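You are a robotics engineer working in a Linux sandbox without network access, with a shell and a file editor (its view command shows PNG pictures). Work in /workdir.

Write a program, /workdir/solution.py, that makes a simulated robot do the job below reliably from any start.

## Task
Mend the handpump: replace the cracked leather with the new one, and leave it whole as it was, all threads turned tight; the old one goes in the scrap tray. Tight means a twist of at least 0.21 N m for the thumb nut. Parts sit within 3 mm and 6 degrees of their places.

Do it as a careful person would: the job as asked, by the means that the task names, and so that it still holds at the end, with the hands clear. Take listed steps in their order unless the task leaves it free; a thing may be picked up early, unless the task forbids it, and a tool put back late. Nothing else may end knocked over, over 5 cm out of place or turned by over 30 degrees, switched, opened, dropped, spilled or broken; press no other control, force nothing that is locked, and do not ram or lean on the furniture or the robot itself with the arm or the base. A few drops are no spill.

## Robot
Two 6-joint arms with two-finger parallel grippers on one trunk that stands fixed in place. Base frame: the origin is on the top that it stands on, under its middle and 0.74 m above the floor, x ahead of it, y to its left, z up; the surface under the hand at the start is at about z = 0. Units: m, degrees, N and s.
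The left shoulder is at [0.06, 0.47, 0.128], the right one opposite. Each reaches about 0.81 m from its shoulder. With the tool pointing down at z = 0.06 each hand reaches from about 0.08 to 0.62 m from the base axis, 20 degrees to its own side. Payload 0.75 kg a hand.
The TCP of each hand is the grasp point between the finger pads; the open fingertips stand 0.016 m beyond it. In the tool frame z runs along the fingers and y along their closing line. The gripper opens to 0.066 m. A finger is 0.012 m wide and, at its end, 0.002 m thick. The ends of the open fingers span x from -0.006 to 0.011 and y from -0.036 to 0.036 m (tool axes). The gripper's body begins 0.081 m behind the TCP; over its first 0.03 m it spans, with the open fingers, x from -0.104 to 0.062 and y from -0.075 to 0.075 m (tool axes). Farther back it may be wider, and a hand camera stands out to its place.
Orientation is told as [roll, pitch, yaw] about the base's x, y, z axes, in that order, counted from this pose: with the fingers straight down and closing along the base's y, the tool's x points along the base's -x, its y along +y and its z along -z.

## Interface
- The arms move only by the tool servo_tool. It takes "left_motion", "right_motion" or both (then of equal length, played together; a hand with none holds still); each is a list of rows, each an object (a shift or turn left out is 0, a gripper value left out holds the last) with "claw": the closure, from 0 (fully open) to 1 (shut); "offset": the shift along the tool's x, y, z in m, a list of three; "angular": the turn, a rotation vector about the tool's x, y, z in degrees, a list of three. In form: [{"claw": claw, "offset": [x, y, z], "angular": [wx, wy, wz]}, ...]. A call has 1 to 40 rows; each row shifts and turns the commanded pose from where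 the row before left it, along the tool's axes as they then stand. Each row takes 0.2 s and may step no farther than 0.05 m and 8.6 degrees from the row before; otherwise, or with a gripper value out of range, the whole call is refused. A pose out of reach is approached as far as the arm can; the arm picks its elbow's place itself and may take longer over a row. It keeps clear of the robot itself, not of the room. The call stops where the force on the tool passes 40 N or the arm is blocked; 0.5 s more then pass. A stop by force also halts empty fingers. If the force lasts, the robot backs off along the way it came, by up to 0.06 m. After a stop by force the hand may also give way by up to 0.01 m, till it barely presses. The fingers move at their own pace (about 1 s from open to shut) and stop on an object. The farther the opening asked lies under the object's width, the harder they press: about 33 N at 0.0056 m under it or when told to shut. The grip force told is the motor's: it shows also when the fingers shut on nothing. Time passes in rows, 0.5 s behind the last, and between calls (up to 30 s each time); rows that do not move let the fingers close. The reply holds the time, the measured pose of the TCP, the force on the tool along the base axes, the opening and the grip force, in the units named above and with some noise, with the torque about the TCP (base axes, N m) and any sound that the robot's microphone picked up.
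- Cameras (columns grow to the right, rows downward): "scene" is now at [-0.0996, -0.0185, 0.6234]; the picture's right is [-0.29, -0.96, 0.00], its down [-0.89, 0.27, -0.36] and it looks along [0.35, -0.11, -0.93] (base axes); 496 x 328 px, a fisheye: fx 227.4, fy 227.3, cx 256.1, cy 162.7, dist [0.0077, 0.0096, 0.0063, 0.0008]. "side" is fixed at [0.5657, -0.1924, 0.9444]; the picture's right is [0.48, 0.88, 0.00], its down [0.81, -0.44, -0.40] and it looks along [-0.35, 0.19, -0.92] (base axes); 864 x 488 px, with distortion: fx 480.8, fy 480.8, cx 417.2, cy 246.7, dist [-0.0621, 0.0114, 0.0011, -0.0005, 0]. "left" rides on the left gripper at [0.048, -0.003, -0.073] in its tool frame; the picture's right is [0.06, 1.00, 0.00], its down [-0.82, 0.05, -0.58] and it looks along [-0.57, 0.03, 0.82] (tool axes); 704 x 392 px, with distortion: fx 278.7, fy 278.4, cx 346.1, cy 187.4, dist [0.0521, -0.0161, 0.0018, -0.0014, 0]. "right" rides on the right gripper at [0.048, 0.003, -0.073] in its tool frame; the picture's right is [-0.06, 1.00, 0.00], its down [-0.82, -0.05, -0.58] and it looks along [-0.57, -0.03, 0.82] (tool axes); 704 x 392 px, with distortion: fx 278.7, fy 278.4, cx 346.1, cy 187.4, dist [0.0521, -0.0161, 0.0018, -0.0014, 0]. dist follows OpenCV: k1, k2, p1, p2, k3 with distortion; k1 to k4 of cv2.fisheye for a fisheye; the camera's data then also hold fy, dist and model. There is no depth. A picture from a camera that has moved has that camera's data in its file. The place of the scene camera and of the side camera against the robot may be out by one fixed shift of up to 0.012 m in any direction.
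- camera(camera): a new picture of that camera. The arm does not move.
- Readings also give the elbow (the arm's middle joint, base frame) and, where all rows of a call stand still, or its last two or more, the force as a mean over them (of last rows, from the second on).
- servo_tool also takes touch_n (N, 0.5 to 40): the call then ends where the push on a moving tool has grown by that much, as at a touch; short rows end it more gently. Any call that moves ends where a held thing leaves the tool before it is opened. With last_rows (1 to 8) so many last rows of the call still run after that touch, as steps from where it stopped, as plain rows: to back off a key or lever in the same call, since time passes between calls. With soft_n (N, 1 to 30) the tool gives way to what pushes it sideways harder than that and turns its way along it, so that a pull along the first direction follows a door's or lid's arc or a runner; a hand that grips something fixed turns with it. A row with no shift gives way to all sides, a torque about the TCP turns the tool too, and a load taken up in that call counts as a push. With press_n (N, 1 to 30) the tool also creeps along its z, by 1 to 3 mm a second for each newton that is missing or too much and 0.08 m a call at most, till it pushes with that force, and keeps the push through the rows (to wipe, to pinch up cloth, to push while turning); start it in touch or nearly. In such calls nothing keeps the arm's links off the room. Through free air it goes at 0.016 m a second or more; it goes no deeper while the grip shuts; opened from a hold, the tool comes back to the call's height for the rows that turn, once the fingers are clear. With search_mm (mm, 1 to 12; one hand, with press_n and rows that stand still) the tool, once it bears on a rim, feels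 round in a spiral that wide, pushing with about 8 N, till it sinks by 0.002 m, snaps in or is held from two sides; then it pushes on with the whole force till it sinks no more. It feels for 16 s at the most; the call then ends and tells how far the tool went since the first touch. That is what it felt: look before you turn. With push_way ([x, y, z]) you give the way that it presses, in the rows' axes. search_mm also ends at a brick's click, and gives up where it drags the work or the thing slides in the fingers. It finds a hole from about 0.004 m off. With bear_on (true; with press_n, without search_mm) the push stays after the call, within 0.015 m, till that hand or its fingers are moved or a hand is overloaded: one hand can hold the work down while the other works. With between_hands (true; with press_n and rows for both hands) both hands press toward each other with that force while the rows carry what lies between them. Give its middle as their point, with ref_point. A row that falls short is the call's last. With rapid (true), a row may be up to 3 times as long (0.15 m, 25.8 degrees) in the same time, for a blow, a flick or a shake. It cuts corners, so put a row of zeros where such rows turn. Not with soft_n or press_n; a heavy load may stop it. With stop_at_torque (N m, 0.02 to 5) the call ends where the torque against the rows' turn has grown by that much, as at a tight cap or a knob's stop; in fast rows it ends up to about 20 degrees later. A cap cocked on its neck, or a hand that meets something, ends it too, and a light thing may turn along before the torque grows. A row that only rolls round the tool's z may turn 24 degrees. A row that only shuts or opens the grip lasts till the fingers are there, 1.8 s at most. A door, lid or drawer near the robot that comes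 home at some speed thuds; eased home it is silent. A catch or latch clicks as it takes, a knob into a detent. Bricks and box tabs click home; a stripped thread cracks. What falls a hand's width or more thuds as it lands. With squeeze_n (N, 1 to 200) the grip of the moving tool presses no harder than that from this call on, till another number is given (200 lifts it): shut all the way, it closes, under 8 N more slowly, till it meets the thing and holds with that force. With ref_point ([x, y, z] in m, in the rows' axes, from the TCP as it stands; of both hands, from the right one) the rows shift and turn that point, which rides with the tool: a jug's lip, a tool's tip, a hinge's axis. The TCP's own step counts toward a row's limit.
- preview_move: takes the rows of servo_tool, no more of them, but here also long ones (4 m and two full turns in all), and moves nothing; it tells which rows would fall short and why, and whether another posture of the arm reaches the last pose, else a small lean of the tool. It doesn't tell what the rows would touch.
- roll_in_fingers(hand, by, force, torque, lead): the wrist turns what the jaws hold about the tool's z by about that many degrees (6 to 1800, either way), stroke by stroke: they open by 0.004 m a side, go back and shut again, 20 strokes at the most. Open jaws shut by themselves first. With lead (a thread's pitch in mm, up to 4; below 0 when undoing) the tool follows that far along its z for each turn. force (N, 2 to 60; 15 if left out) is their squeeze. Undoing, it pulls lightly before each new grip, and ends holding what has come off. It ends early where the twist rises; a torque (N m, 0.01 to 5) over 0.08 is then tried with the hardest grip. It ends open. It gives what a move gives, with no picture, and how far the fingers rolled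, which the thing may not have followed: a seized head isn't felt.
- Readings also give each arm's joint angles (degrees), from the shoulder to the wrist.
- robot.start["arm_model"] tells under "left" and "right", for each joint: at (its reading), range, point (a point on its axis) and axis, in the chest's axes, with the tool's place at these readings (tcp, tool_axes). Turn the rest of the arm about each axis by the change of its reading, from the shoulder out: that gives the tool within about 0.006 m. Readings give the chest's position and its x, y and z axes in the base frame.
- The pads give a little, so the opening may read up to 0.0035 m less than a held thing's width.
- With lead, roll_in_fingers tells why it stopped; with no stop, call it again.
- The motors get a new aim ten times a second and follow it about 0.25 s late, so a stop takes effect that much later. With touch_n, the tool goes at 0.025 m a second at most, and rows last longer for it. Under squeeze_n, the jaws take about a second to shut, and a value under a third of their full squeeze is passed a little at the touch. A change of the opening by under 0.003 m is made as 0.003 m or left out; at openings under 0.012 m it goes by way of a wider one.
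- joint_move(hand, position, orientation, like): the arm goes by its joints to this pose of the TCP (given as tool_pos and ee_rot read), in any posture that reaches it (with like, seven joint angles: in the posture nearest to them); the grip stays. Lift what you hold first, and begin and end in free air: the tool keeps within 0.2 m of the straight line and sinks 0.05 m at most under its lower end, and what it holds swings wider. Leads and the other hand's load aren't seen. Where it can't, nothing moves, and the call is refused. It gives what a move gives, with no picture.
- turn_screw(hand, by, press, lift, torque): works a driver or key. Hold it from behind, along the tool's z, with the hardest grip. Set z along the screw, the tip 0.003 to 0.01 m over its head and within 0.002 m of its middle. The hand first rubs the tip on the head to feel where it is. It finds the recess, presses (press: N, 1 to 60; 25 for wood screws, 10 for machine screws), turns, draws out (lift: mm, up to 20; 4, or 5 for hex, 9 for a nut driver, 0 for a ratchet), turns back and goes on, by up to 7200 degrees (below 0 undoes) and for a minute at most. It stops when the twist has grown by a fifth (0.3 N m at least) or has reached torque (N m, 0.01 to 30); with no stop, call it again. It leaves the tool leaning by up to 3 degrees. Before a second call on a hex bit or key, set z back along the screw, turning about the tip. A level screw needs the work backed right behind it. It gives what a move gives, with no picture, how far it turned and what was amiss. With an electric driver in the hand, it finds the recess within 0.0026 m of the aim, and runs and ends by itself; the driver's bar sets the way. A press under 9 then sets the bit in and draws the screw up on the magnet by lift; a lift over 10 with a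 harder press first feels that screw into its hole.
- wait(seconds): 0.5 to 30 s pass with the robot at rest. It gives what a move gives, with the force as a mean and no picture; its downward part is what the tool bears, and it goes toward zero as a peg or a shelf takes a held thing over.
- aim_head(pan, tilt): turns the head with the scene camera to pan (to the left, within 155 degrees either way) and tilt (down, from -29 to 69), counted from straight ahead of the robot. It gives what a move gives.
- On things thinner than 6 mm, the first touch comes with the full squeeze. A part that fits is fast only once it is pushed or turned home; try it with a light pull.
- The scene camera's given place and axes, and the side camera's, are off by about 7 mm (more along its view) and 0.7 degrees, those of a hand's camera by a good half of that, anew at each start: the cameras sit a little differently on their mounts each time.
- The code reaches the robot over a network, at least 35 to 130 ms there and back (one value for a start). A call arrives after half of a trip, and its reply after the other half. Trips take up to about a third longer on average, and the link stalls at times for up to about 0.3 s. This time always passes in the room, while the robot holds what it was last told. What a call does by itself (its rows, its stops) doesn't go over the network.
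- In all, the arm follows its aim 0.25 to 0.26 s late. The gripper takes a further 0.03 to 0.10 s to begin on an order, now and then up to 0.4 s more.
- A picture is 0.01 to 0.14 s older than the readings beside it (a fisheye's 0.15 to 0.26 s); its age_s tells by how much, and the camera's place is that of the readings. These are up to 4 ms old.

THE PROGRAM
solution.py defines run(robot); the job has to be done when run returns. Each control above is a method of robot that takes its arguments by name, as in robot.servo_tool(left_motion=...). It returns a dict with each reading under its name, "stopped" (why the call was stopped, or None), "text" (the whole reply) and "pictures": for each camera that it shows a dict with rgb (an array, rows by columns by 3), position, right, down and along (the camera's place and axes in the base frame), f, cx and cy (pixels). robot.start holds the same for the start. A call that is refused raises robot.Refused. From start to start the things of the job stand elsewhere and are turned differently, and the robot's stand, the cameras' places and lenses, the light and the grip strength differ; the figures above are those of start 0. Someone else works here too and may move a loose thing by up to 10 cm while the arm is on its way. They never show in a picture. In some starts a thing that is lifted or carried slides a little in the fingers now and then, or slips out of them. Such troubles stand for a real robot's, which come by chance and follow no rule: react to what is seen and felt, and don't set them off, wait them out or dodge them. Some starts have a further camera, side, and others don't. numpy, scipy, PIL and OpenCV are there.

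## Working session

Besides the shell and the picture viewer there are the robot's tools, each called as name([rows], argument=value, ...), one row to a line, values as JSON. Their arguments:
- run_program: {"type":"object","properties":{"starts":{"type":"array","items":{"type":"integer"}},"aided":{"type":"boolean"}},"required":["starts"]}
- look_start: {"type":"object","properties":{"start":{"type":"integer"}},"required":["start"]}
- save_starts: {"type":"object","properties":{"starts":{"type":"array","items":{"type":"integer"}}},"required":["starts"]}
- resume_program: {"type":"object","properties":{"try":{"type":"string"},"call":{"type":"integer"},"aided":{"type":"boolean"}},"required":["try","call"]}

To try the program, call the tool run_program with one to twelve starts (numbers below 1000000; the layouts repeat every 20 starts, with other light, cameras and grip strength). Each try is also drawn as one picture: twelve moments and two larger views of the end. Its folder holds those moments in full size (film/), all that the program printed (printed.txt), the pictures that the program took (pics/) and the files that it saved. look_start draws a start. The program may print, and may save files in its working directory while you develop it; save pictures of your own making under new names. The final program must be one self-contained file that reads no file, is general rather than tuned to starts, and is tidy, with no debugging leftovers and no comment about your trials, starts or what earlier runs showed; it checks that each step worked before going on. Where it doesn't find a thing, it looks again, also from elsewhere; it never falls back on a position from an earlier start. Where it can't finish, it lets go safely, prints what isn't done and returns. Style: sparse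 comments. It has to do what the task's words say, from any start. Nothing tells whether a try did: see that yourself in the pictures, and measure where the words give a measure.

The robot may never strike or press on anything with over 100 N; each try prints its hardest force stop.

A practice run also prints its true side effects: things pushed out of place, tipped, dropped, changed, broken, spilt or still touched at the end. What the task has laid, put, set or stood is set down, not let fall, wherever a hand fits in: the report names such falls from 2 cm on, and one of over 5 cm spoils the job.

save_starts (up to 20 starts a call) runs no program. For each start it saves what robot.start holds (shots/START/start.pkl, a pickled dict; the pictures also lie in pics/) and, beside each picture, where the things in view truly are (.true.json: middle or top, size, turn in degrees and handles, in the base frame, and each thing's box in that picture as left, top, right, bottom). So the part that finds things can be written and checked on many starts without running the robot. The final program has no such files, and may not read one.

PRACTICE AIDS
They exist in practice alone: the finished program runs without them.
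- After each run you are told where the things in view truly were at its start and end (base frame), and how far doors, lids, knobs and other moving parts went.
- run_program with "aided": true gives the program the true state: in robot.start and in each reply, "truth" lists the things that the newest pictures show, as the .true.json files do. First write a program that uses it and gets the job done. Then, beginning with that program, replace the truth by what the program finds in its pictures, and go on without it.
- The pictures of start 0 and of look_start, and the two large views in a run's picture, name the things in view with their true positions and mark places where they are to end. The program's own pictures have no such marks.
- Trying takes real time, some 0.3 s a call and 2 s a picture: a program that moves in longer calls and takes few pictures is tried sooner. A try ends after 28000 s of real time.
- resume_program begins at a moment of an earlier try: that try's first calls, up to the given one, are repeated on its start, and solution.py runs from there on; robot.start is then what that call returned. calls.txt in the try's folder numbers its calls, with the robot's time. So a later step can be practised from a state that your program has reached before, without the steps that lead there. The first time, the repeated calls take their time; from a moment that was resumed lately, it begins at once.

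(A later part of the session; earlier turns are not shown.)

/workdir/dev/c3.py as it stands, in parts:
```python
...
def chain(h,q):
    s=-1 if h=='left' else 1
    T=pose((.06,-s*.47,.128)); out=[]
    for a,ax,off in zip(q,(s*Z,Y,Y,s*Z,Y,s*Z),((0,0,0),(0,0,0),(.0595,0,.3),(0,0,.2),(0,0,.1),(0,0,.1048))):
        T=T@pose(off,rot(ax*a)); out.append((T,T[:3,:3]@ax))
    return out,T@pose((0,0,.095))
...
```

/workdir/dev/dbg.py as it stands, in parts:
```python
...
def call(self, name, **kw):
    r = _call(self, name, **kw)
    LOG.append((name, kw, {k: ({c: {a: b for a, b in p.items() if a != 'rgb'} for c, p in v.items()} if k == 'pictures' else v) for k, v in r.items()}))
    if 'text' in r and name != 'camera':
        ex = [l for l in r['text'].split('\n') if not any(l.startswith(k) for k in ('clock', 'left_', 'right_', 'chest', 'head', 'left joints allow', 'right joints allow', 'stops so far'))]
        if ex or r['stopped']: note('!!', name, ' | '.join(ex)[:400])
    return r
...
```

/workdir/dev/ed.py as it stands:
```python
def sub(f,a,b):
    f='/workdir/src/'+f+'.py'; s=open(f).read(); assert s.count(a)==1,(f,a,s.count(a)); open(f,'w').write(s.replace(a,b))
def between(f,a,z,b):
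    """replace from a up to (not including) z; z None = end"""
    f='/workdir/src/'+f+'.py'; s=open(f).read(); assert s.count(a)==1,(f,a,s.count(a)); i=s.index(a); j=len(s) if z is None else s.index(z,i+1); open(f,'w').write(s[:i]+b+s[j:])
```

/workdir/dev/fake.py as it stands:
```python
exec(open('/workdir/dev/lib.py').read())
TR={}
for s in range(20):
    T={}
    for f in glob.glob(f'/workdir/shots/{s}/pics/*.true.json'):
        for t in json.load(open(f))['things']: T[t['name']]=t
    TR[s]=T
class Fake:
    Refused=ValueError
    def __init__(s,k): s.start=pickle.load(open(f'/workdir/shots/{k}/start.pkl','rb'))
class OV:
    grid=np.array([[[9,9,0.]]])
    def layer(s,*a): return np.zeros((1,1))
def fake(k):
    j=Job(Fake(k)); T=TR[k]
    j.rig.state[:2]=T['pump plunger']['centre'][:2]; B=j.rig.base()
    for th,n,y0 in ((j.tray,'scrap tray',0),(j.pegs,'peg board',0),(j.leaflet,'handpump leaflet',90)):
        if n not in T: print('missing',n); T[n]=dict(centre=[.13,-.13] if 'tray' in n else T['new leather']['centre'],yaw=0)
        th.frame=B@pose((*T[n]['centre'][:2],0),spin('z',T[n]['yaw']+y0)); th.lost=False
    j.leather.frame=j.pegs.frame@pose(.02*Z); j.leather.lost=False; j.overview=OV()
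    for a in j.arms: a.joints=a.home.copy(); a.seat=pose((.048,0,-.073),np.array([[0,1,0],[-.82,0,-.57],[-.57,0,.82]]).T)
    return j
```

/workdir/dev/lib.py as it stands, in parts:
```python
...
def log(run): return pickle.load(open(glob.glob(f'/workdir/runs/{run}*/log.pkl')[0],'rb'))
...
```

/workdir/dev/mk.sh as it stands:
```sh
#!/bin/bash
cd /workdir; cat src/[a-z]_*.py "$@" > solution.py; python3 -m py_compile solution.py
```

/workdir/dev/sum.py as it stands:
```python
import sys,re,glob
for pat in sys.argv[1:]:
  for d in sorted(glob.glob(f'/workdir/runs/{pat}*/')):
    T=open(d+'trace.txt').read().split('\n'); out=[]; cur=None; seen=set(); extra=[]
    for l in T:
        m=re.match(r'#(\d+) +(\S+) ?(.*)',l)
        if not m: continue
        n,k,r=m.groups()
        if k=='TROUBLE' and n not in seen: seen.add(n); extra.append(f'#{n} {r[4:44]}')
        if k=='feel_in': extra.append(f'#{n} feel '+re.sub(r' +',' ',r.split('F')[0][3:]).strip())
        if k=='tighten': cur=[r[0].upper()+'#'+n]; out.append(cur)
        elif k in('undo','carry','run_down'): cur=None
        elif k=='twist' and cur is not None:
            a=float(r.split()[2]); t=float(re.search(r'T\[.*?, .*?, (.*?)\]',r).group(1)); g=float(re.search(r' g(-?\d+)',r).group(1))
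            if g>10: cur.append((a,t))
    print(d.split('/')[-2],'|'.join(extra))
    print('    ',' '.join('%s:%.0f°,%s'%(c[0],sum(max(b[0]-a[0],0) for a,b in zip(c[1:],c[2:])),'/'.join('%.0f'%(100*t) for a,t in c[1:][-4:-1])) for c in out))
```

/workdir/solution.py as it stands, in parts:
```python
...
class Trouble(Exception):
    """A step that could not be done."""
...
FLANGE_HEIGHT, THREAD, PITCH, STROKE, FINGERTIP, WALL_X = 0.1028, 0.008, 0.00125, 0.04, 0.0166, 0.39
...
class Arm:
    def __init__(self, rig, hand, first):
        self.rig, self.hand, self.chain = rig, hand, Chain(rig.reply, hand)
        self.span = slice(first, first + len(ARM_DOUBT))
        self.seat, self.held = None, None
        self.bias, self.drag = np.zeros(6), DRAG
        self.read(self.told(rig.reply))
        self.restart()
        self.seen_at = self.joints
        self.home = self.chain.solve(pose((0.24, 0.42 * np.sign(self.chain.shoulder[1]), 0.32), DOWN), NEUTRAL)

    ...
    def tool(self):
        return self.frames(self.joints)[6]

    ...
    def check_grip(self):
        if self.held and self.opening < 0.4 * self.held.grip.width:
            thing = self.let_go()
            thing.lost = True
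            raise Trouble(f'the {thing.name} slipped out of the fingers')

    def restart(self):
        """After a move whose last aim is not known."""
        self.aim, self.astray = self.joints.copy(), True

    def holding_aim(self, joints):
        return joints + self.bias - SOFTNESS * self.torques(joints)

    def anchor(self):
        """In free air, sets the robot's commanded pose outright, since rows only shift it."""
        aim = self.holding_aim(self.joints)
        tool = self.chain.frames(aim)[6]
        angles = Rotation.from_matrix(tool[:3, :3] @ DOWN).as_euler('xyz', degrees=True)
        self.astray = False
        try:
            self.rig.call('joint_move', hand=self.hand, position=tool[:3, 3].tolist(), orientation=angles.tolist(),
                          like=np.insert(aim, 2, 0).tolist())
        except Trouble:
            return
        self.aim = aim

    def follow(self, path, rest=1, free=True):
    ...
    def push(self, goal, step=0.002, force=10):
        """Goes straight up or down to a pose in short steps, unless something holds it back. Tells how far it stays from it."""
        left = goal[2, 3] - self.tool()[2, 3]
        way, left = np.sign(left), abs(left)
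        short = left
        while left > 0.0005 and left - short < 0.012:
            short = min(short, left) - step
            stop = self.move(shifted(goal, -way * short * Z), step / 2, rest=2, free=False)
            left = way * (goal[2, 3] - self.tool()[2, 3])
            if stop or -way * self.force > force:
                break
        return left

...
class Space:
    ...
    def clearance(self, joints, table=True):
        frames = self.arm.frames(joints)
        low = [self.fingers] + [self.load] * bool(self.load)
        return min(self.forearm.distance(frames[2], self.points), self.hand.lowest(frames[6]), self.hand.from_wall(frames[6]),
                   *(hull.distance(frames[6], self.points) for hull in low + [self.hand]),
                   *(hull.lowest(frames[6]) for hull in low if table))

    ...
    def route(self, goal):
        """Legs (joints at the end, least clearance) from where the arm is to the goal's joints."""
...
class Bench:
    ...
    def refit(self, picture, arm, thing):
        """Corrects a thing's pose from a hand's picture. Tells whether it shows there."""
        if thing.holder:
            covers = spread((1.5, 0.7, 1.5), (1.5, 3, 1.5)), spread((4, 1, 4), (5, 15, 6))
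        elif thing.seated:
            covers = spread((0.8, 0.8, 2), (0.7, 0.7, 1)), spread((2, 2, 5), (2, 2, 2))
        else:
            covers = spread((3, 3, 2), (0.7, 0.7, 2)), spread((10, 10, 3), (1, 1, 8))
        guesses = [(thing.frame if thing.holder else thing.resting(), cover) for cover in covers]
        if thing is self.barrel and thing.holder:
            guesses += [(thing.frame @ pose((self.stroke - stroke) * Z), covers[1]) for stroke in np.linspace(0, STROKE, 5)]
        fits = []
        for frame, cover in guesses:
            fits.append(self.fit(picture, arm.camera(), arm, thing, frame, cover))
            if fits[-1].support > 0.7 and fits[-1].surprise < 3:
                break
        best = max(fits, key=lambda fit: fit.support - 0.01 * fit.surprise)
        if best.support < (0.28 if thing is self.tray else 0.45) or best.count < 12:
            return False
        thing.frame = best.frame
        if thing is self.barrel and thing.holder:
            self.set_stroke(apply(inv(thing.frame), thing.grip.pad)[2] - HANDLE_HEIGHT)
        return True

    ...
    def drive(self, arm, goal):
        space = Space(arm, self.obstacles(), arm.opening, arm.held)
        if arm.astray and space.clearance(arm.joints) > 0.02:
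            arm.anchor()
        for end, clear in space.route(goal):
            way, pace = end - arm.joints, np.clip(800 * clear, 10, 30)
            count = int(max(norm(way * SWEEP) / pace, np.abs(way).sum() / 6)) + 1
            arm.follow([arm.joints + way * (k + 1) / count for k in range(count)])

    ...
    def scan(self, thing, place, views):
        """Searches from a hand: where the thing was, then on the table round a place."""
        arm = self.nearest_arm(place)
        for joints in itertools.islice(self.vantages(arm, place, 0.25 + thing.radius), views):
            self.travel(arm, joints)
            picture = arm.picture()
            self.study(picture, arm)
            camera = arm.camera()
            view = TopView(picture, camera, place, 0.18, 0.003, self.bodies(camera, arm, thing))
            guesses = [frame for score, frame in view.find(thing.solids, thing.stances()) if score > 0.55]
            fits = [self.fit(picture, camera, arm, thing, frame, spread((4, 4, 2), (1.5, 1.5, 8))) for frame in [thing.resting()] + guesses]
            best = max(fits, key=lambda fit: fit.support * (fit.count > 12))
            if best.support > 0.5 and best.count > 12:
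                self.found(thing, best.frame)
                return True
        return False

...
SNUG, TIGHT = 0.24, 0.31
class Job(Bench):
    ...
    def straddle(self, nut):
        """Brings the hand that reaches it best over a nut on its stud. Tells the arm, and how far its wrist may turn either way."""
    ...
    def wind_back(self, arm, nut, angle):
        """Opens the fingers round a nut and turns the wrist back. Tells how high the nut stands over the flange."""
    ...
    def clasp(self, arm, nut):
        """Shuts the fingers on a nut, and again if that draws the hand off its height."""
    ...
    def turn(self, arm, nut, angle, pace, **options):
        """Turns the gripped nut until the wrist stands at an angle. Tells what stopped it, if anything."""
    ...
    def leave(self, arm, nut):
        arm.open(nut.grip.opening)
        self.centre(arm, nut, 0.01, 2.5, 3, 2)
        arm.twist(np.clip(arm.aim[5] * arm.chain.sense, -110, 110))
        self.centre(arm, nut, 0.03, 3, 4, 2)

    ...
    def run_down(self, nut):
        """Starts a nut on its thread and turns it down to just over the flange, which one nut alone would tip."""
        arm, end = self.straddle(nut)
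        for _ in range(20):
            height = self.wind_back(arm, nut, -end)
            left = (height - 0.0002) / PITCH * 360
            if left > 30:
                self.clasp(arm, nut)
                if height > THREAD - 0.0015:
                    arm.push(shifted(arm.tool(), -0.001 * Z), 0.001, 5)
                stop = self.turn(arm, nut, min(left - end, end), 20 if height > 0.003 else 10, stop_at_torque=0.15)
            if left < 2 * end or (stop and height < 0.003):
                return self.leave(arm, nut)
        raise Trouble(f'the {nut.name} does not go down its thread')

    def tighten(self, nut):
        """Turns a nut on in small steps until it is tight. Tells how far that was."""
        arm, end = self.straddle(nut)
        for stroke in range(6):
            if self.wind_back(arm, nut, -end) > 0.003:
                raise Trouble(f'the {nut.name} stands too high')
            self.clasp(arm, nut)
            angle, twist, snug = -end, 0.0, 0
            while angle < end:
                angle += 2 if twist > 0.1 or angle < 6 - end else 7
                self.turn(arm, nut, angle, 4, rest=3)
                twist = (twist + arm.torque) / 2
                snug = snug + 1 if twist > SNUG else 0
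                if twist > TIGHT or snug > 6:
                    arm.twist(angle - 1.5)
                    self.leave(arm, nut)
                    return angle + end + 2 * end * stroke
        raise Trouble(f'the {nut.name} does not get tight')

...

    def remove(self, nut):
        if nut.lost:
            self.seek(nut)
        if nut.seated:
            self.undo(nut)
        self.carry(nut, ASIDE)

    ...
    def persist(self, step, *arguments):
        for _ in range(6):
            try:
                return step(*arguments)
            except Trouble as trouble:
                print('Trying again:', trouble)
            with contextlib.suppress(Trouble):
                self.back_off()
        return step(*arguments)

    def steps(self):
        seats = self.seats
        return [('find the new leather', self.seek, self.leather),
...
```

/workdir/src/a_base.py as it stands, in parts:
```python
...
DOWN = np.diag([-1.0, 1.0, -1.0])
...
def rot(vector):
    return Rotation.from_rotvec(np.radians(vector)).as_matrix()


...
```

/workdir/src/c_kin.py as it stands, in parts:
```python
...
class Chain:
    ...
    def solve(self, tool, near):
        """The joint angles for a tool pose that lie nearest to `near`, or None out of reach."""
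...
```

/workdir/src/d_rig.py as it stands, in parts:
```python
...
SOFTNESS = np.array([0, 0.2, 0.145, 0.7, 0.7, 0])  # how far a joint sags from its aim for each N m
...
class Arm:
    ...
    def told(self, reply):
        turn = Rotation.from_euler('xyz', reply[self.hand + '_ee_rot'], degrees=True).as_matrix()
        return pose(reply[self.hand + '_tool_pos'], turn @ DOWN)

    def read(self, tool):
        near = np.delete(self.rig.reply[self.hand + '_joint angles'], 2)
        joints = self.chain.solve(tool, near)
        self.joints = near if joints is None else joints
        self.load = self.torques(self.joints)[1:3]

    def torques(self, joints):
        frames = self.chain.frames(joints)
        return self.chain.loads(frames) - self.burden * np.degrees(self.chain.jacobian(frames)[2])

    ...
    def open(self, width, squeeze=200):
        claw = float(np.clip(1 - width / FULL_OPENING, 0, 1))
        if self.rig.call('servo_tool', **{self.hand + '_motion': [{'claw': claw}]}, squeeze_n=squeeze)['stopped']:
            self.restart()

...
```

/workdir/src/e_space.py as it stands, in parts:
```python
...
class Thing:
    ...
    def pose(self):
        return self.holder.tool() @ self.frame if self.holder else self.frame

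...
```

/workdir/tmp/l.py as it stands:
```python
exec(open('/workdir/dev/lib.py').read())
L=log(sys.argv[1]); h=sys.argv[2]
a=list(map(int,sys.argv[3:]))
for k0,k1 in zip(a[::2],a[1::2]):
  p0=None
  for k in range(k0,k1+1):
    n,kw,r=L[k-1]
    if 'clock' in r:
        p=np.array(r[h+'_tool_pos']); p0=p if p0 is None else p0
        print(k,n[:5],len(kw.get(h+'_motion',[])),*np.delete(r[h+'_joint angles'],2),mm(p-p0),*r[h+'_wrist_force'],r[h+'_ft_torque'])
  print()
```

```bash
cd /workdir; python3 tmp/l.py 018_start2 left 431 439; python3 - <<'E'
import pickle
L=pickle.load(open('/workdir/runs/018_start2/log.pkl','rb'))
import numpy as np
for k in range(433,438):
    rows=L[k-1][1]['left_motion']; print(k,[np.round(np.r_[np.array(r['offset'])*1e3,r['angular']],1).tolist() for r in rows[:-2]])
E
grep -E "^#(42[0-9]|41[0-9]) +(drive|plan)" runs/018_start2/trace.txt
```

```text
431 servo 2 76.6 46.1 56.0 -4.6 72.6 -147.1 [0. 0. 0.] 1.6 -4.6 1.3 [0.19, 0.01, -0.02]
432 servo 1 76.6 46.1 56.4 -4.6 72.3 -147.1 [-0.3  0.3 -1.6] 0.0 -1.8 2.9 [0.18, 0.02, 0.01]
433 servo 5 76.6 46.1 55.5 -4.6 73.2 -147.1 [-0.2 -0.4  2.7] -1.5 5.4 -2.9 [-0.2, -0.03, -0.01]
434 servo 5 76.6 46.1 55.0 -4.7 74.0 -147.2 [0.1 0.4 5.3] -1.3 5.0 -3.6 [-0.17, -0.08, -0.02]
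435 servo 6 76.6 46.0 54.4 -4.8 74.7 -147.2 [0.7 0.4 8.7] 1.2 -8.7 -1.1 [0.2, 0.12, 0.03]
436 servo 6 76.6 46.0 53.6 -4.8 75.6 -147.2 [ 0.4 -0.2 12.9] 0.1 1.4 -2.1 [-0.19, -0.1, -0.04]
437 servo 7 76.6 45.9 54.0 -4.8 76.1 -147.2 [-0.4  3.1 11.1] 2.5 -9.4 -1.9 [-0.06, -0.08, -0.01]
438 servo 6 76.6 45.9 55.3 -4.8 74.1 -147.1 [-0.1  1.5  5.9] 1.9 -9.7 1.4 [0.23, -0.02, -0.02]
439 servo 5 76.6 45.9 56.1 -4.8 73.0 -147.1 [-0.1  1.1  1.7] 2.7 -7.9 -0.1 [0.2, 0.07, 0.02]

433 [[4.9, 1.6, -12.7, -0.6, 1.2, -0.2], [0.2, -0.1, -1.7, 0.0, 0.0, -0.0], [0.2, -0.1, -1.7, 0.0, 0.0, -0.0]]
434 [[-2.1, -1.0, 1.7, 0.3, -0.6, 0.1], [2.6, 1.1, -4.9, -0.3, 0.5, -0.1], [-0.1, -0.2, -1.7, 0.0, -0.0, -0.0]]
435 [[-2.4, -1.6, 3.8, 0.6, -0.7, 0.1], [2.8, 1.2, -5.0, -0.4, 0.6, -0.1], [0.1, -0.1, -1.8, -0.0, 0.1, -0.0], [0.4, 0.0, -2.2, -0.1, 0.1, -0.0]]
436 [[-2.6, -1.7, 5.3, 0.6, -0.8, 0.1], [2.9, 1.2, -5.5, -0.4, 0.6, -0.1], [-0.1, 0.5, -2.4, -0.2, -0.0, -0.1], [-0.7, 1.6, -2.6, -0.1, 0.1, 0.2]]
437 [[-1.3, -2.7, 6.2, 0.6, -0.8, -0.1], [0.2, -0.1, -2.2, -0.1, 0.1, -0.0], [0.2, -0.1, -2.2, -0.1, 0.1, -0.0], [-2.4, -1.4, 1.0, 0.3, -0.4, 0.0], [-0.2, 0.4, -2.1, -0.2, 0.0, -0.1]]
#413    drive right 1 [  52.1 -356.3  223.6] miss [ 0.7  1.7 -0.6] q [  44.  -11.  103.    3.   88. -137.] bias [-0.06  0.12 -0.15 -0.23] drag [0.8  0.31]
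#415    drive right 1 [  40.6 -346.6  190. ] miss [ 0.1 -1.  -2.3] q [  46.  -11.  109.    3.   80. -134.] bias [ 0.16  0.09 -0.13 -0.05] drag [0.68 0.3 ]
#416  plan left lean 5
#419   drive right 2 [  18.9 -525.7  319.3] miss [-1.5  0.1  0.2] q [ 16. -29. 100.  -0. 110.  15.] bias [0.06 0.14 0.06 0.01] drag [0.73 0.27]
#421   drive left 2 [ -14.1 -174.9   69.5] miss [-1.9  1.3  0.2] q [  76.   45.   52.   -5.   78. -147.] bias [ 0.68 -0.75 -0.11  0.53] drag [0.74 0.13]
```

```bash
cd /workdir; cat > tmp/a.py <<'E'
exec(open('/workdir/dev/fake.py').read())
np.set_printoptions(precision=2, suppress=True, linewidth=200)
L=log(sys.argv[1]); h=sys.argv[2]; k0,k1=map(int,sys.argv[3:5])
j=fake(2); arm=j.arms[h=='right']; T=None
for k,(n,kw,r) in enumerate(L[:k1],1):
    if n=='joint_move' and kw['hand']==h:
        T=pose(kw['position'],Rotation.from_euler('xyz',kw['orientation'],degrees=True).as_matrix()@DOWN); q=np.delete(kw['like'],2); print('anchor',k)
    if n=='servo_tool' and h+'_motion' in kw and T is not None:
        for row in kw[h+'_motion']:
            T=T@pose(row.get('offset',[0,0,0]),rot(row.get('angular',[0,0,0]))); q=arm.chain.solve(T,q)
        if r['stopped']: print('stop',k)
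        if k>=k0:
            m=arm.chain.solve(arm.told(r),q); print(k,'aim',q,'lag',q-m+SOFTNESS*arm.torques(m))
E
python3 tmp/a.py 018_start2 left 421 443
```

```text
anchor 2
421 aim [  76.67   44.39   50.63   -4.84   78.21 -148.03] lag [ 0.23  1.28 -0.64 -0.19  0.2  -1.08]
423 aim [  76.81   44.96   53.48   -4.86   75.14 -148.24] lag [ 0.19  1.33  0.15 -0.17  0.2  -0.89]
424 aim [  76.62   44.28   53.89   -4.8    75.42 -148.12] lag [-0.05  0.62  0.01  0.08  0.58 -0.8 ]
426 aim [  76.46   45.52   55.45   -4.86   73.1  -147.76] lag [-0.1   1.16  0.57 -0.03  0.01 -0.56]
427 aim [  76.6    44.91   55.58   -4.51   73.47 -147.94] lag [ 0.05  0.55  0.64  0.21  0.27 -0.81]
428 aim [  76.59   44.91   55.63   -4.42   73.59 -148.34] lag [ 0.02  0.49  0.71  0.19  0.15 -0.79]
430 aim [  76.62   45.07   55.86   -4.58   72.95 -147.74] lag [ 0.05  0.59  0.71 -0.02 -0.16 -0.6 ]
431 aim [  76.61   45.03   56.08   -4.67   72.75 -147.85] lag [ 0.05  0.62  0.54 -0.04  0.04 -0.75]
432 aim [  76.61   45.03   56.08   -4.67   72.75 -147.85] lag [ 0.02  0.62  0.22 -0.03  0.35 -0.8 ]
433 aim [  76.62   44.03   54.84   -4.75   73.68 -147.77] lag [ 0.05 -0.4  -0.14 -0.19  0.34 -0.61]
434 aim [  76.61   43.78   54.37   -4.67   74.43 -147.87] lag [ 0.03 -0.63 -0.14  0.03  0.26 -0.71]
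435 aim [  76.61   43.55   53.8    -4.81   75.2  -147.87] lag [ 0.07 -0.78 -0.2  -0.04  0.39 -0.65]
436 aim [  76.78   43.33   53.25   -4.68   75.98 -147.93] lag [ 0.21 -1.02  0.11  0.02  0.23 -0.75]
437 aim [  76.61   43.12   53.77   -4.63   76.77 -147.88] lag [-0.   -1.11  0.1   0.18  0.65 -0.8 ]
438 aim [  76.65   43.74   55.37   -4.66   74.03 -147.8 ] lag [ 0.07 -0.46  0.61  0.08 -0.23 -0.66]
439 aim [  76.62   44.01   55.9    -4.67   73.24 -147.85] lag [ 0.04 -0.2   0.3   0.07  0.19 -0.69]
440 aim [  76.62   45.51   56.27   -4.67   72.61 -147.65] lag [ 0.05  1.33  0.09  0.05  0.25 -0.51]
441 aim [  76.6    45.71   55.45   -4.83   72.27 -147.63] lag [-0.02  1.22 -0.15  0.11  0.34 -0.6 ]
442 aim [  76.46   45.78   56.74   -4.68   72.22 -147.74] lag [-0.06  1.41  0.72  0.11  0.57 -0.59]
443 aim [  76.56   44.92   56.04   -4.9    71.93 -147.86] lag [ 0.03  0.54  0.05 -0.08  0.12 -0.73]
```

```bash
cd /workdir; python3 tmp/a.py 018_start2 left 1 700 | awk 'NR%28==1 || /anchor|stop/' | sed -E 's/ +/ /g'; python3 tmp/a.py 018_start9 right 1 1003 | awk 'NR%25==1 || /anchor|stop/' | sed -E 's/ +/ /g'
```

```text
anchor 2
56 aim [ 63.6 -2.55 103.78 -2.5 75.35 165. ] lag [ 0.01 -0.69 0.02 0.38 0.19 -0.2 ]
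88 aim [ 63.32 -1.5 101.89 -2.2 77.24 -164.68] lag [ 0.06 0.19 -0.4 0.13 0.24 0.03]
119 aim [ 63.18 -2.1 100.01 -2.13 79.35 165.15] lag [-0.04 -0.02 -0.55 0.11 0.27 -0.48]
153 aim [ 44.56 17.81 108.63 -1.99 52.18 -56.24] lag [-0.11 1.48 0.18 0.27 -0.18 -0.67]
186 aim [ 70.53 20.54 72.67 -2.21 84.23 165. ] lag [-0.01 0.31 0.17 0.14 0.12 -0.07]
218 aim [ 70.69 21.83 70.51 -2.36 86.26 -164.23] lag [ 0.16 0.96 -0.02 0.1 -0.08 -0.43]
251 aim [70.31 20.54 71.3 -1.98 85.73 11.51] lag [-0.08 0.16 -0.13 0.1 0.31 -0.94]
285 aim [67.02 9.67 87.19 -1.91 81.79 68.21] lag [-0.1 1.13 0.24 0.09 0.05 -0.65]
318 aim [ 18.61 -11.29 109. -2.22 80.58 19.83] lag [ 0.19 0.12 -1.57 -0.01 0.71 -0.38]
350 aim [51.67 28.3 80.35 -2.51 67.7 -6.82] lag [-0.07 1.58 -1.47 0.02 0.57 -0.73]
434 aim [ 76.61 43.78 54.37 -4.67 74.43 -147.87] lag [ 0.03 -0.63 -0.14 0.03 0.26 -0.71]
466 aim [ 76.61 42.7 55.16 -4.93 73.1 -147.83] lag [ 0.05 -1.58 -0.19 -0.1 0.42 -0.57]
502 aim [ 69.29 17.37 96.77 -6.23 68.64 -47.93] lag [-0.19 1.2 -0.11 -0.06 0.68 -0.87]
534 aim [51.34 27.9 79.28 -2. 68.92 50.93] lag [ 0.01 -0.87 -1.62 -0.09 1.24 -0.29]
571 aim [ 67.27 14.21 98.54 -2.31 66.33 -52.04] lag [-0.32 1.12 -0.17 -0.11 0.56 -0.91]
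603 aim [ 18.32 -11.06 108.87 -1.86 79.51 19.1 ] lag [ 0.15 -0.71 -1.63 -0.13 0.52 -0.51]
636 aim [66.49 9.79 87.67 -1.37 80.89 67.28] lag [-0.15 0.85 0.2 -0.09 -0.06 -0.94]
670 aim [ 44.69 14.44 105.97 -2.6 55.94 89.51] lag [-0.03 -0.78 -1.44 -0.23 0.99 -1.01]
anchor 7
242 aim [-4.11 -2.44 98.78 -0.57 80.35 37.34] lag [ 0.06 0.86 -0.62 0.18 -0.03 0.32]
380 aim [ 77.64 27.88 55.4 0.43 87.57 -10.29] lag [-0.32 -0.78 0.4 -0.02 -0.35 -0. ]
410 aim [ 73.56 16.93 109.99 4.38 48.93 -47.64] lag [-0.46 1.43 0.18 -0.01 -0.2 -0.46]
484 aim [79.94 48.82 36.51 -2.42 86.73 20.92] lag [-0.31 1.75 -1.42 -0.01 0.55 -0.03]
516 aim [ 77.72 48.4 43.78 2.75 80.17 139.01] lag [-0.4 1.18 -1.21 -0.08 0.86 0.15]
549 aim [ 15.01 -30.34 98.55 -0.03 109.63 15.68] lag [-0.36 -0.85 -0.01 0.21 -0.14 0.19]
643 aim [79.55 47.5 34.97 -2.56 87.59 22.06] lag [-0.62 -0.92 -0.96 0.07 0.58 -0.3 ]
672 aim [79.63 47.08 36.29 -2.74 85.86 22.29] lag [-0.55 -0.53 -1.31 -0.26 0.63 -0.2 ]
700 aim [79.47 47.55 38.86 -2.32 83.86 22.31] lag [-0.77 -0.56 -1.02 0.39 0.57 -0.39]
929 aim [ 69.9 6.88 123. 4.78 43.22 -51.33] lag [-0.64 0.58 -0.77 -0.16 -0.2 0.54]
959 aim [ 76.76 29.27 53.23 1.35 88.15 -25.68] lag [-0.63 0.64 -1.94 -0.11 1.04 0.41]
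988 aim [ 76.69 28.48 53.36 1.63 88.96 -25.65] lag [-0.65 -0.54 -1.18 -0.32 0.57 0.31]
```

```bash
cd /workdir; cat > tmp/e.py <<'E'
exec(open('dev/ed.py').read())
sub('d_rig','''        """After a move whose last aim is not known."""
        self.aim, self.astray = self.joints.copy(), True
''','''        """After a stop the robot holds the tool where it is."""
        self.aim = self.holding_aim(self.joints)
''')
sub('d_rig','''        self.astray = False
        try:
            self.rig.call('joint_move', hand=self.hand, position=tool[:3, 3].tolist(), orientation=angles.tolist(),
                          like=np.insert(aim, 2, 0).tolist())
        except Trouble:
            return
        self.aim = aim
''','''        with contextlib.suppress(Trouble):
            self.rig.call('joint_move', hand=self.hand, position=tool[:3, 3].tolist(), orientation=angles.tolist(),
                          like=np.insert(aim, 2, 0).tolist())
            self.aim = aim
        self.check_grip()
''')
sub('d_rig','since rows only shift it.','since rows only shift it and it drifts.')
sub('d_rig','''        self.seat, self.held = None, None
''','''        self.seat, self.held = None, None
''')
sub('d_rig','''        short = left
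        while left > 0.0005 and left - short < 0.012:
            short = min(short, left) - step
            stop''','''        short = left
        for _ in range(int(left / step) + 10):
            short = max(min(short, left) - step, left - 0.014)
            stop''')
sub('d_rig','''            if stop or -way * self.force > force:
                break
        return left''','''            if stop or left < 0.0005 or -way * self.force > force:
                break
        return left''')
sub('f_bench','''        if arm.astray and space.clearance(arm.joints) > 0.02:
            arm.anchor()
        for end, clear in space.route(goal):
''','''        anchored = False
        for end, clear in space.route(goal):
            if not anchored and space.clearance(arm.joints) > 0.015:
                arm.anchor()
                anchored = True
''')
sub('f_bench','''best.support < (0.28 if thing is self.tray else 0.45) or''','''best.support < 0.3 or''')
sub('f_bench','''if best.support > 0.5 and best.count > 12:''','''if best.support > (0.38 if best is fits[0] else 0.5) and best.count > 12:''')
sub('g_job','''            left = (height - 0.0002) / PITCH * 360
''','''            left = (height - 0.0008) / PITCH * 360
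''')
between('g_job','    def tighten(self, nut):','    def remove(self','''    def tighten(self, nut, ease=0):
        """Turns a nut on in small steps until it is tight, then back by `ease`. Tells how far it had to go."""
        arm, end = self.straddle(nut)
        for stroke in range(6):
            if self.wind_back(arm, nut, -end) > 0.003:
                raise Trouble(f'the {nut.name} stands too high')
            self.clasp(arm, nut)
            angle, twist, snug = -end, 0.0, 0
            while angle < end:
                angle += 2 if twist > 0.1 or angle < 6 - end else 7
                self.turn(arm, nut, angle, 4, rest=3)
                twist = (twist + arm.torque) / 2
                snug = snug + 1 if twist > SNUG else 0
                if twist > (SNUG if ease else TIGHT) or snug > 6:
                    arm.twist(angle - 1.5)
                    if ease:
                        self.wind_back(arm, nut, ease)
                        self.clasp(arm, nut)
                        self.turn(arm, nut, 0, 10)
                    self.leave(arm, nut)
                    return angle + end + 2 * end * stroke
        raise Trouble(f'the {nut.name} does not get tight')

    def tighten_evenly(self):
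        """Tightens the nuts in turn until one is found to be tight already.

        The first nut tips the barrel against the other, so it is eased again to let the barrel sit flat.
        """
        self.tighten(self.nuts[1], 75)
        for visit, nut in enumerate(self.nuts * 3):
            if self.tighten(nut) < 25 and visit > 1:
                return
        raise Trouble('the thumb nuts do not stay tight')

''')
E
python3 tmp/e.py; grep -n astray src/*.py dev/dbg.py; dev/mk.sh dev/dbg.py; python3 -c "import ast;ast.parse(open('solution.py').read())"
```

```text
(no output)
```

run_program(starts=[3,5,6,13,15,18,19,21], aided=true)

```text
start 3: the program ran to its end; ended at 1541 s after 835 calls; force stops 0; side effects: none; picture: runs/019_start3/film.png
truly, at the start (base frame, m): new leather middle [0.253, -0.145, 0.023], turned -70.0 degrees; pump barrel middle [0.254, 0.1, 0.09], turned -90.0 degrees; thumb nut middle [0.275, 0.164, 0.15], turned -90.0 degrees; thumb nut middle [0.275, 0.036, 0.15], turned -90.0 degrees; lift pump scrap top [0.128, -0.118, 0.004], turned -74.0 degrees; pump plunger middle [0.275, 0.1, 0.117], slid to -0.0 (shut 0.0, open 0.04); handpump leaflet middle [0.513, -0.139, 0.133], turned -102.0 degrees; peg board middle [0.253, -0.145, 0.012], turned -70.0 degrees
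truly, at the end (base frame, m): new leather middle [0.275, 0.099, 0.045], turned -1.0 degrees; valve weight middle [0.275, 0.099, 0.059], turned -156.0 degrees; pump barrel middle [0.415, 0.353, 0.046], turned -108.0 degrees; thumb nut middle [0.404, 0.176, 0.008], turned 1.0 degrees; thumb nut middle [0.12, 0.018, 0.008], turned -8.0 degrees; cracked leather middle [0.127, -0.116, 0.007], turned -135.0 degrees; lift pump scrap top [0.128, -0.113, 0.004], turned -74.0 degrees; pump plunger middle [0.384, 0.367, 0.053], slid to 0.0001 (shut 0.0, open 0.04); peg board middle [0.252, -0.143, 0.012], turned -70.0 degrees
truly, parts that move: pump plunger slides from 0 (shut) to 40 (open) mm: -0 at the start, -0 to 0.8 on the way, 0.1 at the end
Trying again: the left arm does not reach far enough
Trying again: the left arm does not reach far enough
Trying again: the barrel is not seen where it should be
Trying again: the barrel was not found
Trying again: the barrel was not found
Trying again: the barrel was not found
Trying again: the barrel was not found
Trying again: the barrel was not found
Stopped: the barrel was not found. Not done: put the barrel back; screw on the left thumb nut; screw on the right thumb nut; tighten the thumb nuts
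calls 835 pictures 159 cpu 164

start 5: the program ran to its end; ended at 1551 s after 840 calls; force stops 0; side effects: none; picture: runs/019_start5/film.png
truly, at the start (base frame, m): new leather middle [0.229, -0.095, 0.023], turned -107.0 degrees; pump barrel middle [0.204, 0.1, 0.09], turned -90.0 degrees; thumb nut middle [0.225, 0.164, 0.15], turned -90.0 degrees; thumb nut middle [0.225, 0.036, 0.15], turned -90.0 degrees; lift pump scrap top [0.115, -0.245, 0.004], turned -96.0 degrees; pump plunger middle [0.225, 0.1, 0.117], slid to -0.0 (shut 0.0, open 0.04); handpump leaflet middle [0.455, -0.056, 0.133], turned -108.0 degrees; peg board middle [0.229, -0.095, 0.012], turned -107.0 degrees; scrap tray middle [0.115, -0.245, 0.013], turned -96.0 degrees
truly, at the end (base frame, m): new leather middle [0.225, 0.1, 0.045], turned -11.0 degrees; valve weight middle [0.351, 0.128, 0.012], turned -82.0 degrees; pump barrel middle [0.412, 0.317, 0.06], turned -90.0 degrees; thumb nut middle [0.271, 0.282, 0.008], turned 1.0 degrees; thumb nut middle [0.113, -0.059, 0.008], turned -5.0 degrees; cracked leather middle [0.118, -0.242, 0.007], turned 30.0 degrees; lift pump scrap top [0.116, -0.242, 0.004], turned -96.0 degrees; pump plunger middle [0.433, 0.317, 0.088], slid to 0.0008 (shut 0.0, open 0.04); scrap tray middle [0.116, -0.242, 0.013], turned -96.0 degrees
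truly, parts that move: pump plunger slides from 0 (shut) to 40 (open) mm: -0 at the start, -0 to 0.8 on the way, 0.8 at the end
Trying again: the weight slipped out of the fingers
Trying again: the weight is not seen where it should be
Trying again: the weight was not found
Trying again: the weight is not seen where it should be
Trying again: the weight was not found
Trying again: the weight was not found
Stopped: the weight was not found. Not done: put the weight back; put the barrel back; screw on the left thumb nut; screw on the right thumb nut; tighten the thumb nuts
calls 840 pictures 174 cpu 145

start 6: the program ran to its end; ended at 1580 s after 936 calls; force stops 0; side effects: none; picture: runs/019_start6/film.png
truly, at the start (base frame, m): new leather middle [0.419, -0.126, 0.023], turned -76.0 degrees; pump barrel middle [0.354, 0.05, 0.09], turned -90.0 degrees; thumb nut middle [0.375, 0.114, 0.15], turned -90.0 degrees; thumb nut middle [0.375, -0.014, 0.15], turned -90.0 degrees; lift pump scrap top [0.317, -0.278, 0.004], turned -102.0 degrees; pump plunger middle [0.375, 0.05, 0.117], slid to -0.0 (shut 0.0, open 0.04); scrap tray middle [0.317, -0.278, 0.013], turned -102.0 degrees; peg board middle [0.419, -0.126, 0.012], turned -76.0 degrees; handpump leaflet middle [0.637, -0.142, 0.133], turned -82.0 degrees
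truly, at the end (base frame, m): new leather middle [0.375, 0.05, 0.045], turned -106.0 degrees; valve weight middle [0.376, 0.049, 0.059], turned -37.0 degrees; pump barrel middle [0.261, 0.231, 0.046], turned -59.0 degrees; thumb nut middle [0.347, 0.236, 0.008], turned -7.0 degrees; thumb nut middle [0.308, -0.121, 0.008], turned 75.0 degrees; cracked leather middle [0.316, -0.279, 0.007], turned 15.0 degrees; lift pump scrap top [0.316, -0.282, 0.004], turned -102.0 degrees; pump plunger middle [0.234, 0.211, 0.053], slid to 0.0 (shut 0.0, open 0.04); scrap tray middle [0.316, -0.282, 0.013], turned -102.0 degrees
truly, parts that move: pump plunger slides from 0 (shut) to 40 (open) mm: -0 at the start, -0 to 0.7 on the way, 0 at the end
Trying again: the barrel is not seen where it should be
Trying again: the barrel was not found
Trying again: the barrel was not found
Trying again: the barrel was not found
Trying again: the barrel was not found
Trying again: the barrel was not found
Stopped: the barrel was not found. Not done: put the barrel back; screw on the left thumb nut; screw on the right thumb nut; tighten the thumb nuts
calls 936 pictures 157 cpu 156

start 13: the program ran to its end; ended at 1874 s after 737 calls; force stops 0; side effects: none; picture: runs/019_start13/film.png
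truly, at the start (base frame, m): new leather middle [0.3, -0.222, 0.023], turned -108.0 degrees; pump barrel middle [0.304, 0.0, 0.09], turned -90.0 degrees; thumb nut middle [0.325, 0.064, 0.15], turned -90.0 degrees; thumb nut middle [0.325, -0.064, 0.15], turned -90.0 degrees; lift pump scrap top [0.327, -0.378, 0.004], turned -111.0 degrees; pump plunger middle [0.325, 0.0, 0.117], slid to -0.0 (shut 0.0, open 0.04); peg board middle [0.3, -0.222, 0.012], turned -108.0 degrees; handpump leaflet middle [0.526, -0.296, 0.133], turned -91.0 degrees; scrap tray middle [0.327, -0.378, 0.013], turned -111.0 degrees; enamel mug middle [0.619, 0.557, 0.043], turned 110.0 degrees
truly, at the end (base frame, m): new leather middle [0.3, -0.222, 0.023], turned -108.0 degrees; pump barrel middle [0.304, 0.0, 0.09], turned -90.0 degrees; thumb nut middle [0.325, 0.064, 0.15], turned -90.0 degrees; thumb nut middle [0.325, -0.064, 0.15], turned -90.0 degrees; lift pump scrap top [0.327, -0.378, 0.004], turned -111.0 degrees; scrap tray middle [0.327, -0.378, 0.013], turned -111.0 degrees; peg board middle [0.3, -0.222, 0.012], turned -108.0 degrees; handpump leaflet middle [0.573, -0.313, 0.133], turned -97.0 degrees
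truly, parts that move: pump plunger slides from 0 (shut) to 40 (open) mm: -0 at the start, -0 to -0 on the way, -0 at the end
Trying again: the scrap tray was not found
Trying again: the scrap tray was not found
Trying again: the scrap tray was not found
Trying again: the scrap tray was not found
Trying again: the scrap tray was not found
Trying again: the scrap tray was not found
Stopped: the scrap tray was not found. Not done: find the scrap tray; take off the left thumb nut; take off the right thumb nut; lift off the barrel; take off the weight; lay the cracked leather in the tray; fit the new leather; put the weight back; put the barrel back; screw on the left thumb nut; screw on the right thumb nut; tighten the thumb nuts
calls 737 pictures 190 cpu 180

start 15: the program ran to its end; ended at 1711 s after 1036 calls; force stops 0; side effects: none; picture: runs/019_start15/film.png
truly, at the start (base frame, m): new leather middle [0.18, -0.075, 0.023], turned -110.0 degrees; pump barrel middle [0.154, 0.1, 0.09], turned -90.0 degrees; thumb nut middle [0.175, 0.164, 0.15], turned -90.0 degrees; thumb nut middle [0.175, 0.036, 0.15], turned -90.0 degrees; lift pump scrap top [0.172, -0.205, 0.004], turned -172.0 degrees; pump plunger middle [0.175, 0.1, 0.117], slid to -0.0 (shut 0.0, open 0.04); handpump leaflet middle [0.398, -0.128, 0.133], turned -77.0 degrees; scrap tray middle [0.172, -0.205, 0.013], turned -172.0 degrees
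truly, at the end (base frame, m): new leather middle [0.175, 0.101, 0.045], turned 120.0 degrees; pump barrel middle [0.154, 0.101, 0.09], turned -90.0 degrees; thumb nut middle [0.175, 0.164, 0.15], turned -158.0 degrees; thumb nut middle [0.175, 0.036, 0.15], turned -123.0 degrees; cracked leather middle [0.17, -0.205, 0.007], turned 61.0 degrees; lift pump scrap top [0.168, -0.205, 0.004], turned -172.0 degrees; pump plunger middle [0.176, 0.101, 0.118], slid to 0.0008 (shut 0.0, open 0.04); scrap tray middle [0.168, -0.205, 0.013], turned -172.0 degrees; handpump leaflet middle [0.398, -0.128, 0.133], turned -77.0 degrees; enamel mug middle [0.469, 0.657, 0.043], turned 110.0 degrees
truly, parts that move: pump plunger slides from 0 (shut) to 40 (open) mm: -0 at the start, -0 to 1.9 on the way, 0.8 at the end
The pump is mended.
calls 1036 pictures 152 cpu 173

start 18: the program ran to its end; ended at 1782 s after 1083 calls; force stops 0; side effects: none; picture: runs/019_start18/film.png
truly, at the start (base frame, m): new leather middle [0.182, -0.148, 0.023], turned -84.0 degrees; pump barrel middle [0.204, 0.05, 0.09], turned -90.0 degrees; thumb nut middle [0.225, 0.114, 0.15], turned -90.0 degrees; thumb nut middle [0.225, -0.014, 0.15], turned -90.0 degrees; lift pump scrap top [0.256, -0.323, 0.004], turned -94.0 degrees; pump plunger middle [0.225, 0.05, 0.117], slid to -0.0 (shut 0.0, open 0.04); handpump leaflet middle [0.436, -0.113, 0.133], turned -95.0 degrees; peg board middle [0.182, -0.148, 0.012], turned -84.0 degrees; scrap tray middle [0.256, -0.323, 0.013], turned -94.0 degrees
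truly, at the end (base frame, m): new leather middle [0.226, 0.05, 0.045], turned -30.0 degrees; pump barrel middle [0.204, 0.051, 0.09], turned -90.0 degrees; thumb nut middle [0.225, 0.114, 0.15], turned -62.0 degrees; thumb nut middle [0.225, -0.014, 0.15], turned 16.0 degrees; cracked leather middle [0.254, -0.324, 0.007], turned -45.0 degrees; lift pump scrap top [0.256, -0.323, 0.004], turned -94.0 degrees; scrap tray middle [0.256, -0.323, 0.013], turned -94.0 degrees; peg board middle [0.182, -0.148, 0.012], turned -84.0 degrees; pump plunger middle [0.225, 0.051, 0.117], slid to -0.0 (shut 0.0, open 0.04); handpump leaflet middle [0.436, -0.113, 0.133], turned -95.0 degrees; enamel mug middle [0.519, 0.607, 0.043], turned 110.0 degrees
truly, parts that move: pump plunger slides from 0 (shut) to 40 (open) mm: -0 at the start, -0 to 1.8 on the way, -0 at the end
The pump is mended.
calls 1083 pictures 146 cpu 142

start 19: the program ran to its end; ended at 1888 s after 1118 calls; force stops 0; side effects: none; picture: runs/019_start19/film.png
truly, at the start (base frame, m): new leather middle [0.219, -0.192, 0.023], turned -84.0 degrees; pump barrel middle [0.254, 0.0, 0.09], turned -90.0 degrees; thumb nut middle [0.275, 0.064, 0.15], turned -90.0 degrees; thumb nut middle [0.275, -0.064, 0.15], turned -90.0 degrees; lift pump scrap top [0.351, -0.188, 0.004], turned -154.0 degrees; pump plunger middle [0.275, 0.0, 0.117], slid to -0.0 (shut 0.0, open 0.04); peg board middle [0.219, -0.192, 0.012], turned -84.0 degrees; scrap tray middle [0.351, -0.188, 0.013], turned -154.0 degrees; handpump leaflet middle [0.55, -0.206, 0.133], turned -86.0 degrees
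truly, at the end (base frame, m): new leather middle [0.275, -0.001, 0.045], turned 16.0 degrees; pump barrel middle [0.254, -0.001, 0.09], turned -90.0 degrees; thumb nut middle [0.275, 0.064, 0.15], turned -62.0 degrees; thumb nut middle [0.275, -0.064, 0.15], turned -37.0 degrees; cracked leather middle [0.35, -0.189, 0.007], turned 74.0 degrees; lift pump scrap top [0.351, -0.188, 0.004], turned -154.0 degrees; peg board middle [0.219, -0.192, 0.012], turned -84.0 degrees; scrap tray middle [0.351, -0.188, 0.013], turned -154.0 degrees; handpump leaflet middle [0.55, -0.206, 0.133], turned -86.0 degrees
truly, parts that move: pump plunger slides from 0 (shut) to 40 (open) mm: -0 at the start, -0 to 1.7 on the way, -0 at the end
Trying again: the right thumb nut is not seen where it should be
The pump is mended.
calls 1118 pictures 156 cpu 165

start 21: the program ran to its end; ended at 1693 s after 1068 calls; force stops 0; side effects: none; picture: runs/019_start21/film.png
truly, at the start (base frame, m): new leather middle [0.278, -0.088, 0.023], turned -93.0 degrees; pump barrel middle [0.254, 0.1, 0.09], turned -90.0 degrees; thumb nut middle [0.275, 0.164, 0.15], turned -90.0 degrees; thumb nut middle [0.275, 0.036, 0.15], turned -90.0 degrees; lift pump scrap top [0.145, -0.215, 0.004], turned -68.0 degrees; pump plunger middle [0.275, 0.1, 0.117], slid to -0.0 (shut 0.0, open 0.04); handpump leaflet middle [0.452, -0.259, 0.133], turned -97.0 degrees; peg board middle [0.278, -0.088, 0.012], turned -93.0 degrees; scrap tray middle [0.145, -0.215, 0.013], turned -68.0 degrees
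truly, at the end (base frame, m): new leather middle [0.275, 0.1, 0.045], turned 15.0 degrees; pump barrel middle [0.253, 0.101, 0.09], turned -90.0 degrees; thumb nut middle [0.275, 0.164, 0.15], turned -138.0 degrees; thumb nut middle [0.275, 0.036, 0.15], turned -12.0 degrees; cracked leather middle [0.146, -0.218, 0.007], turned 45.0 degrees; lift pump scrap top [0.146, -0.217, 0.004], turned -69.0 degrees; handpump leaflet middle [0.452, -0.259, 0.133], turned -97.0 degrees; pump plunger middle [0.275, 0.101, 0.117], slid to -0.0 (shut 0.0, open 0.04); scrap tray middle [0.146, -0.217, 0.013], turned -69.0 degrees
truly, parts that move: pump plunger slides from 0 (shut) to 40 (open) mm: -0 at the start, -0 to 1.4 on the way, -0 at the end
The pump is mended.
calls 1068 pictures 141 cpu 121
```

```bash
cd /workdir; python3 dev/sum.py 019 | cut -c1-330; for r in 3 6; do grep -E "(carry|put|take) .*barrel|TROUBLE" runs/019_start$r/trace.txt | head -9 | cut -c1-100; done
```

```text
019_start13 #136 scrap tray was not found|#234 scrap tray was not found|#332 scrap tray was not found|#430 scrap tray was not found|#530 scrap tray was not found|#632 scrap tray was not found|#734 scrap tray was not found
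     
019_start15 
     R#880:164°,22/30/3 L#925:150°,34/25/37 R#972:21°,29/34/33 L#1010:3°,31/36/47
019_start18 
     R#909:164°,23/27/2 L#960:232°,29/35/32 R#1023:21°,30/32/34 L#1057:4°,39/42/39
019_start19 #588 feel [ 0.8 0.5 47.3]|#794 right thumb nut is not seen where it sho|#852 feel [ 1.2 -63.7 147. ]
     R#919:310°,25/30/-2 L#994:179°,26/31/37 R#1051:39°,28/32/35 L#1093:2°,42/48
019_start21 #786 feel [ -0.3 -64. 148.1]
     R#862:310°,25/27/3 L#943:232°,31/37/47 R#1011:13°,30/34/39 L#1042:4°,36/41/34
019_start3 #406 left arm does not reach far enough|#407 left arm does not reach far enough|#623 barrel is not seen where it should be|#657 barrel was not found|#692 barrel was not found|#727 barrel was not found|#762 barrel was not found|#797 barrel was not found|#832 barrel was not found
     
019_start5 #520 weight slipped out of the fingers|#573 weight is not seen where it should be|#625 weight was not found|#679 weight is not seen where it should be|#731 weight was not found|#784 weight was not found|#837 weight was not found
     
019_start6 #724 barrel is not seen where it should be|#758 barrel was not found|#793 barrel was not found|#828 barrel was not found|#863 barrel was not found|#898 barrel was not found|#933 barrel was not found
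     
#290 carry barrel aside t=485
#290  take left barrel [  2.   0. 147.] t=485
#320  put left barrel aside 0.0 t=527
#406   TROUBLE the left arm does not reach far enough
#406  TROUBLE the left arm does not reach far enough
#407   TROUBLE the left arm does not reach far enough
#407  TROUBLE the left arm does not reach far enough
#615 carry barrel [ 0.  0. 30.] 0.0262 t=1029
#615  take left barrel [  2.   0. 147.] t=1029
#429 carry barrel aside t=621
#429  take left barrel [  2.    1.3 146.9] t=621
#456  put left barrel aside 0.0 t=666
#716 carry barrel [ 0.  0. 30.] 0.0262 t=1085
#716  take left barrel [  2.    1.3 146.9] t=1085
#724   TROUBLE the barrel is not seen where it should be
#724  TROUBLE the barrel is not seen where it should be
#724 carry barrel [ 0.  0. 30.] 0.0262 t=1101
#758   TROUBLE the barrel was not found
```

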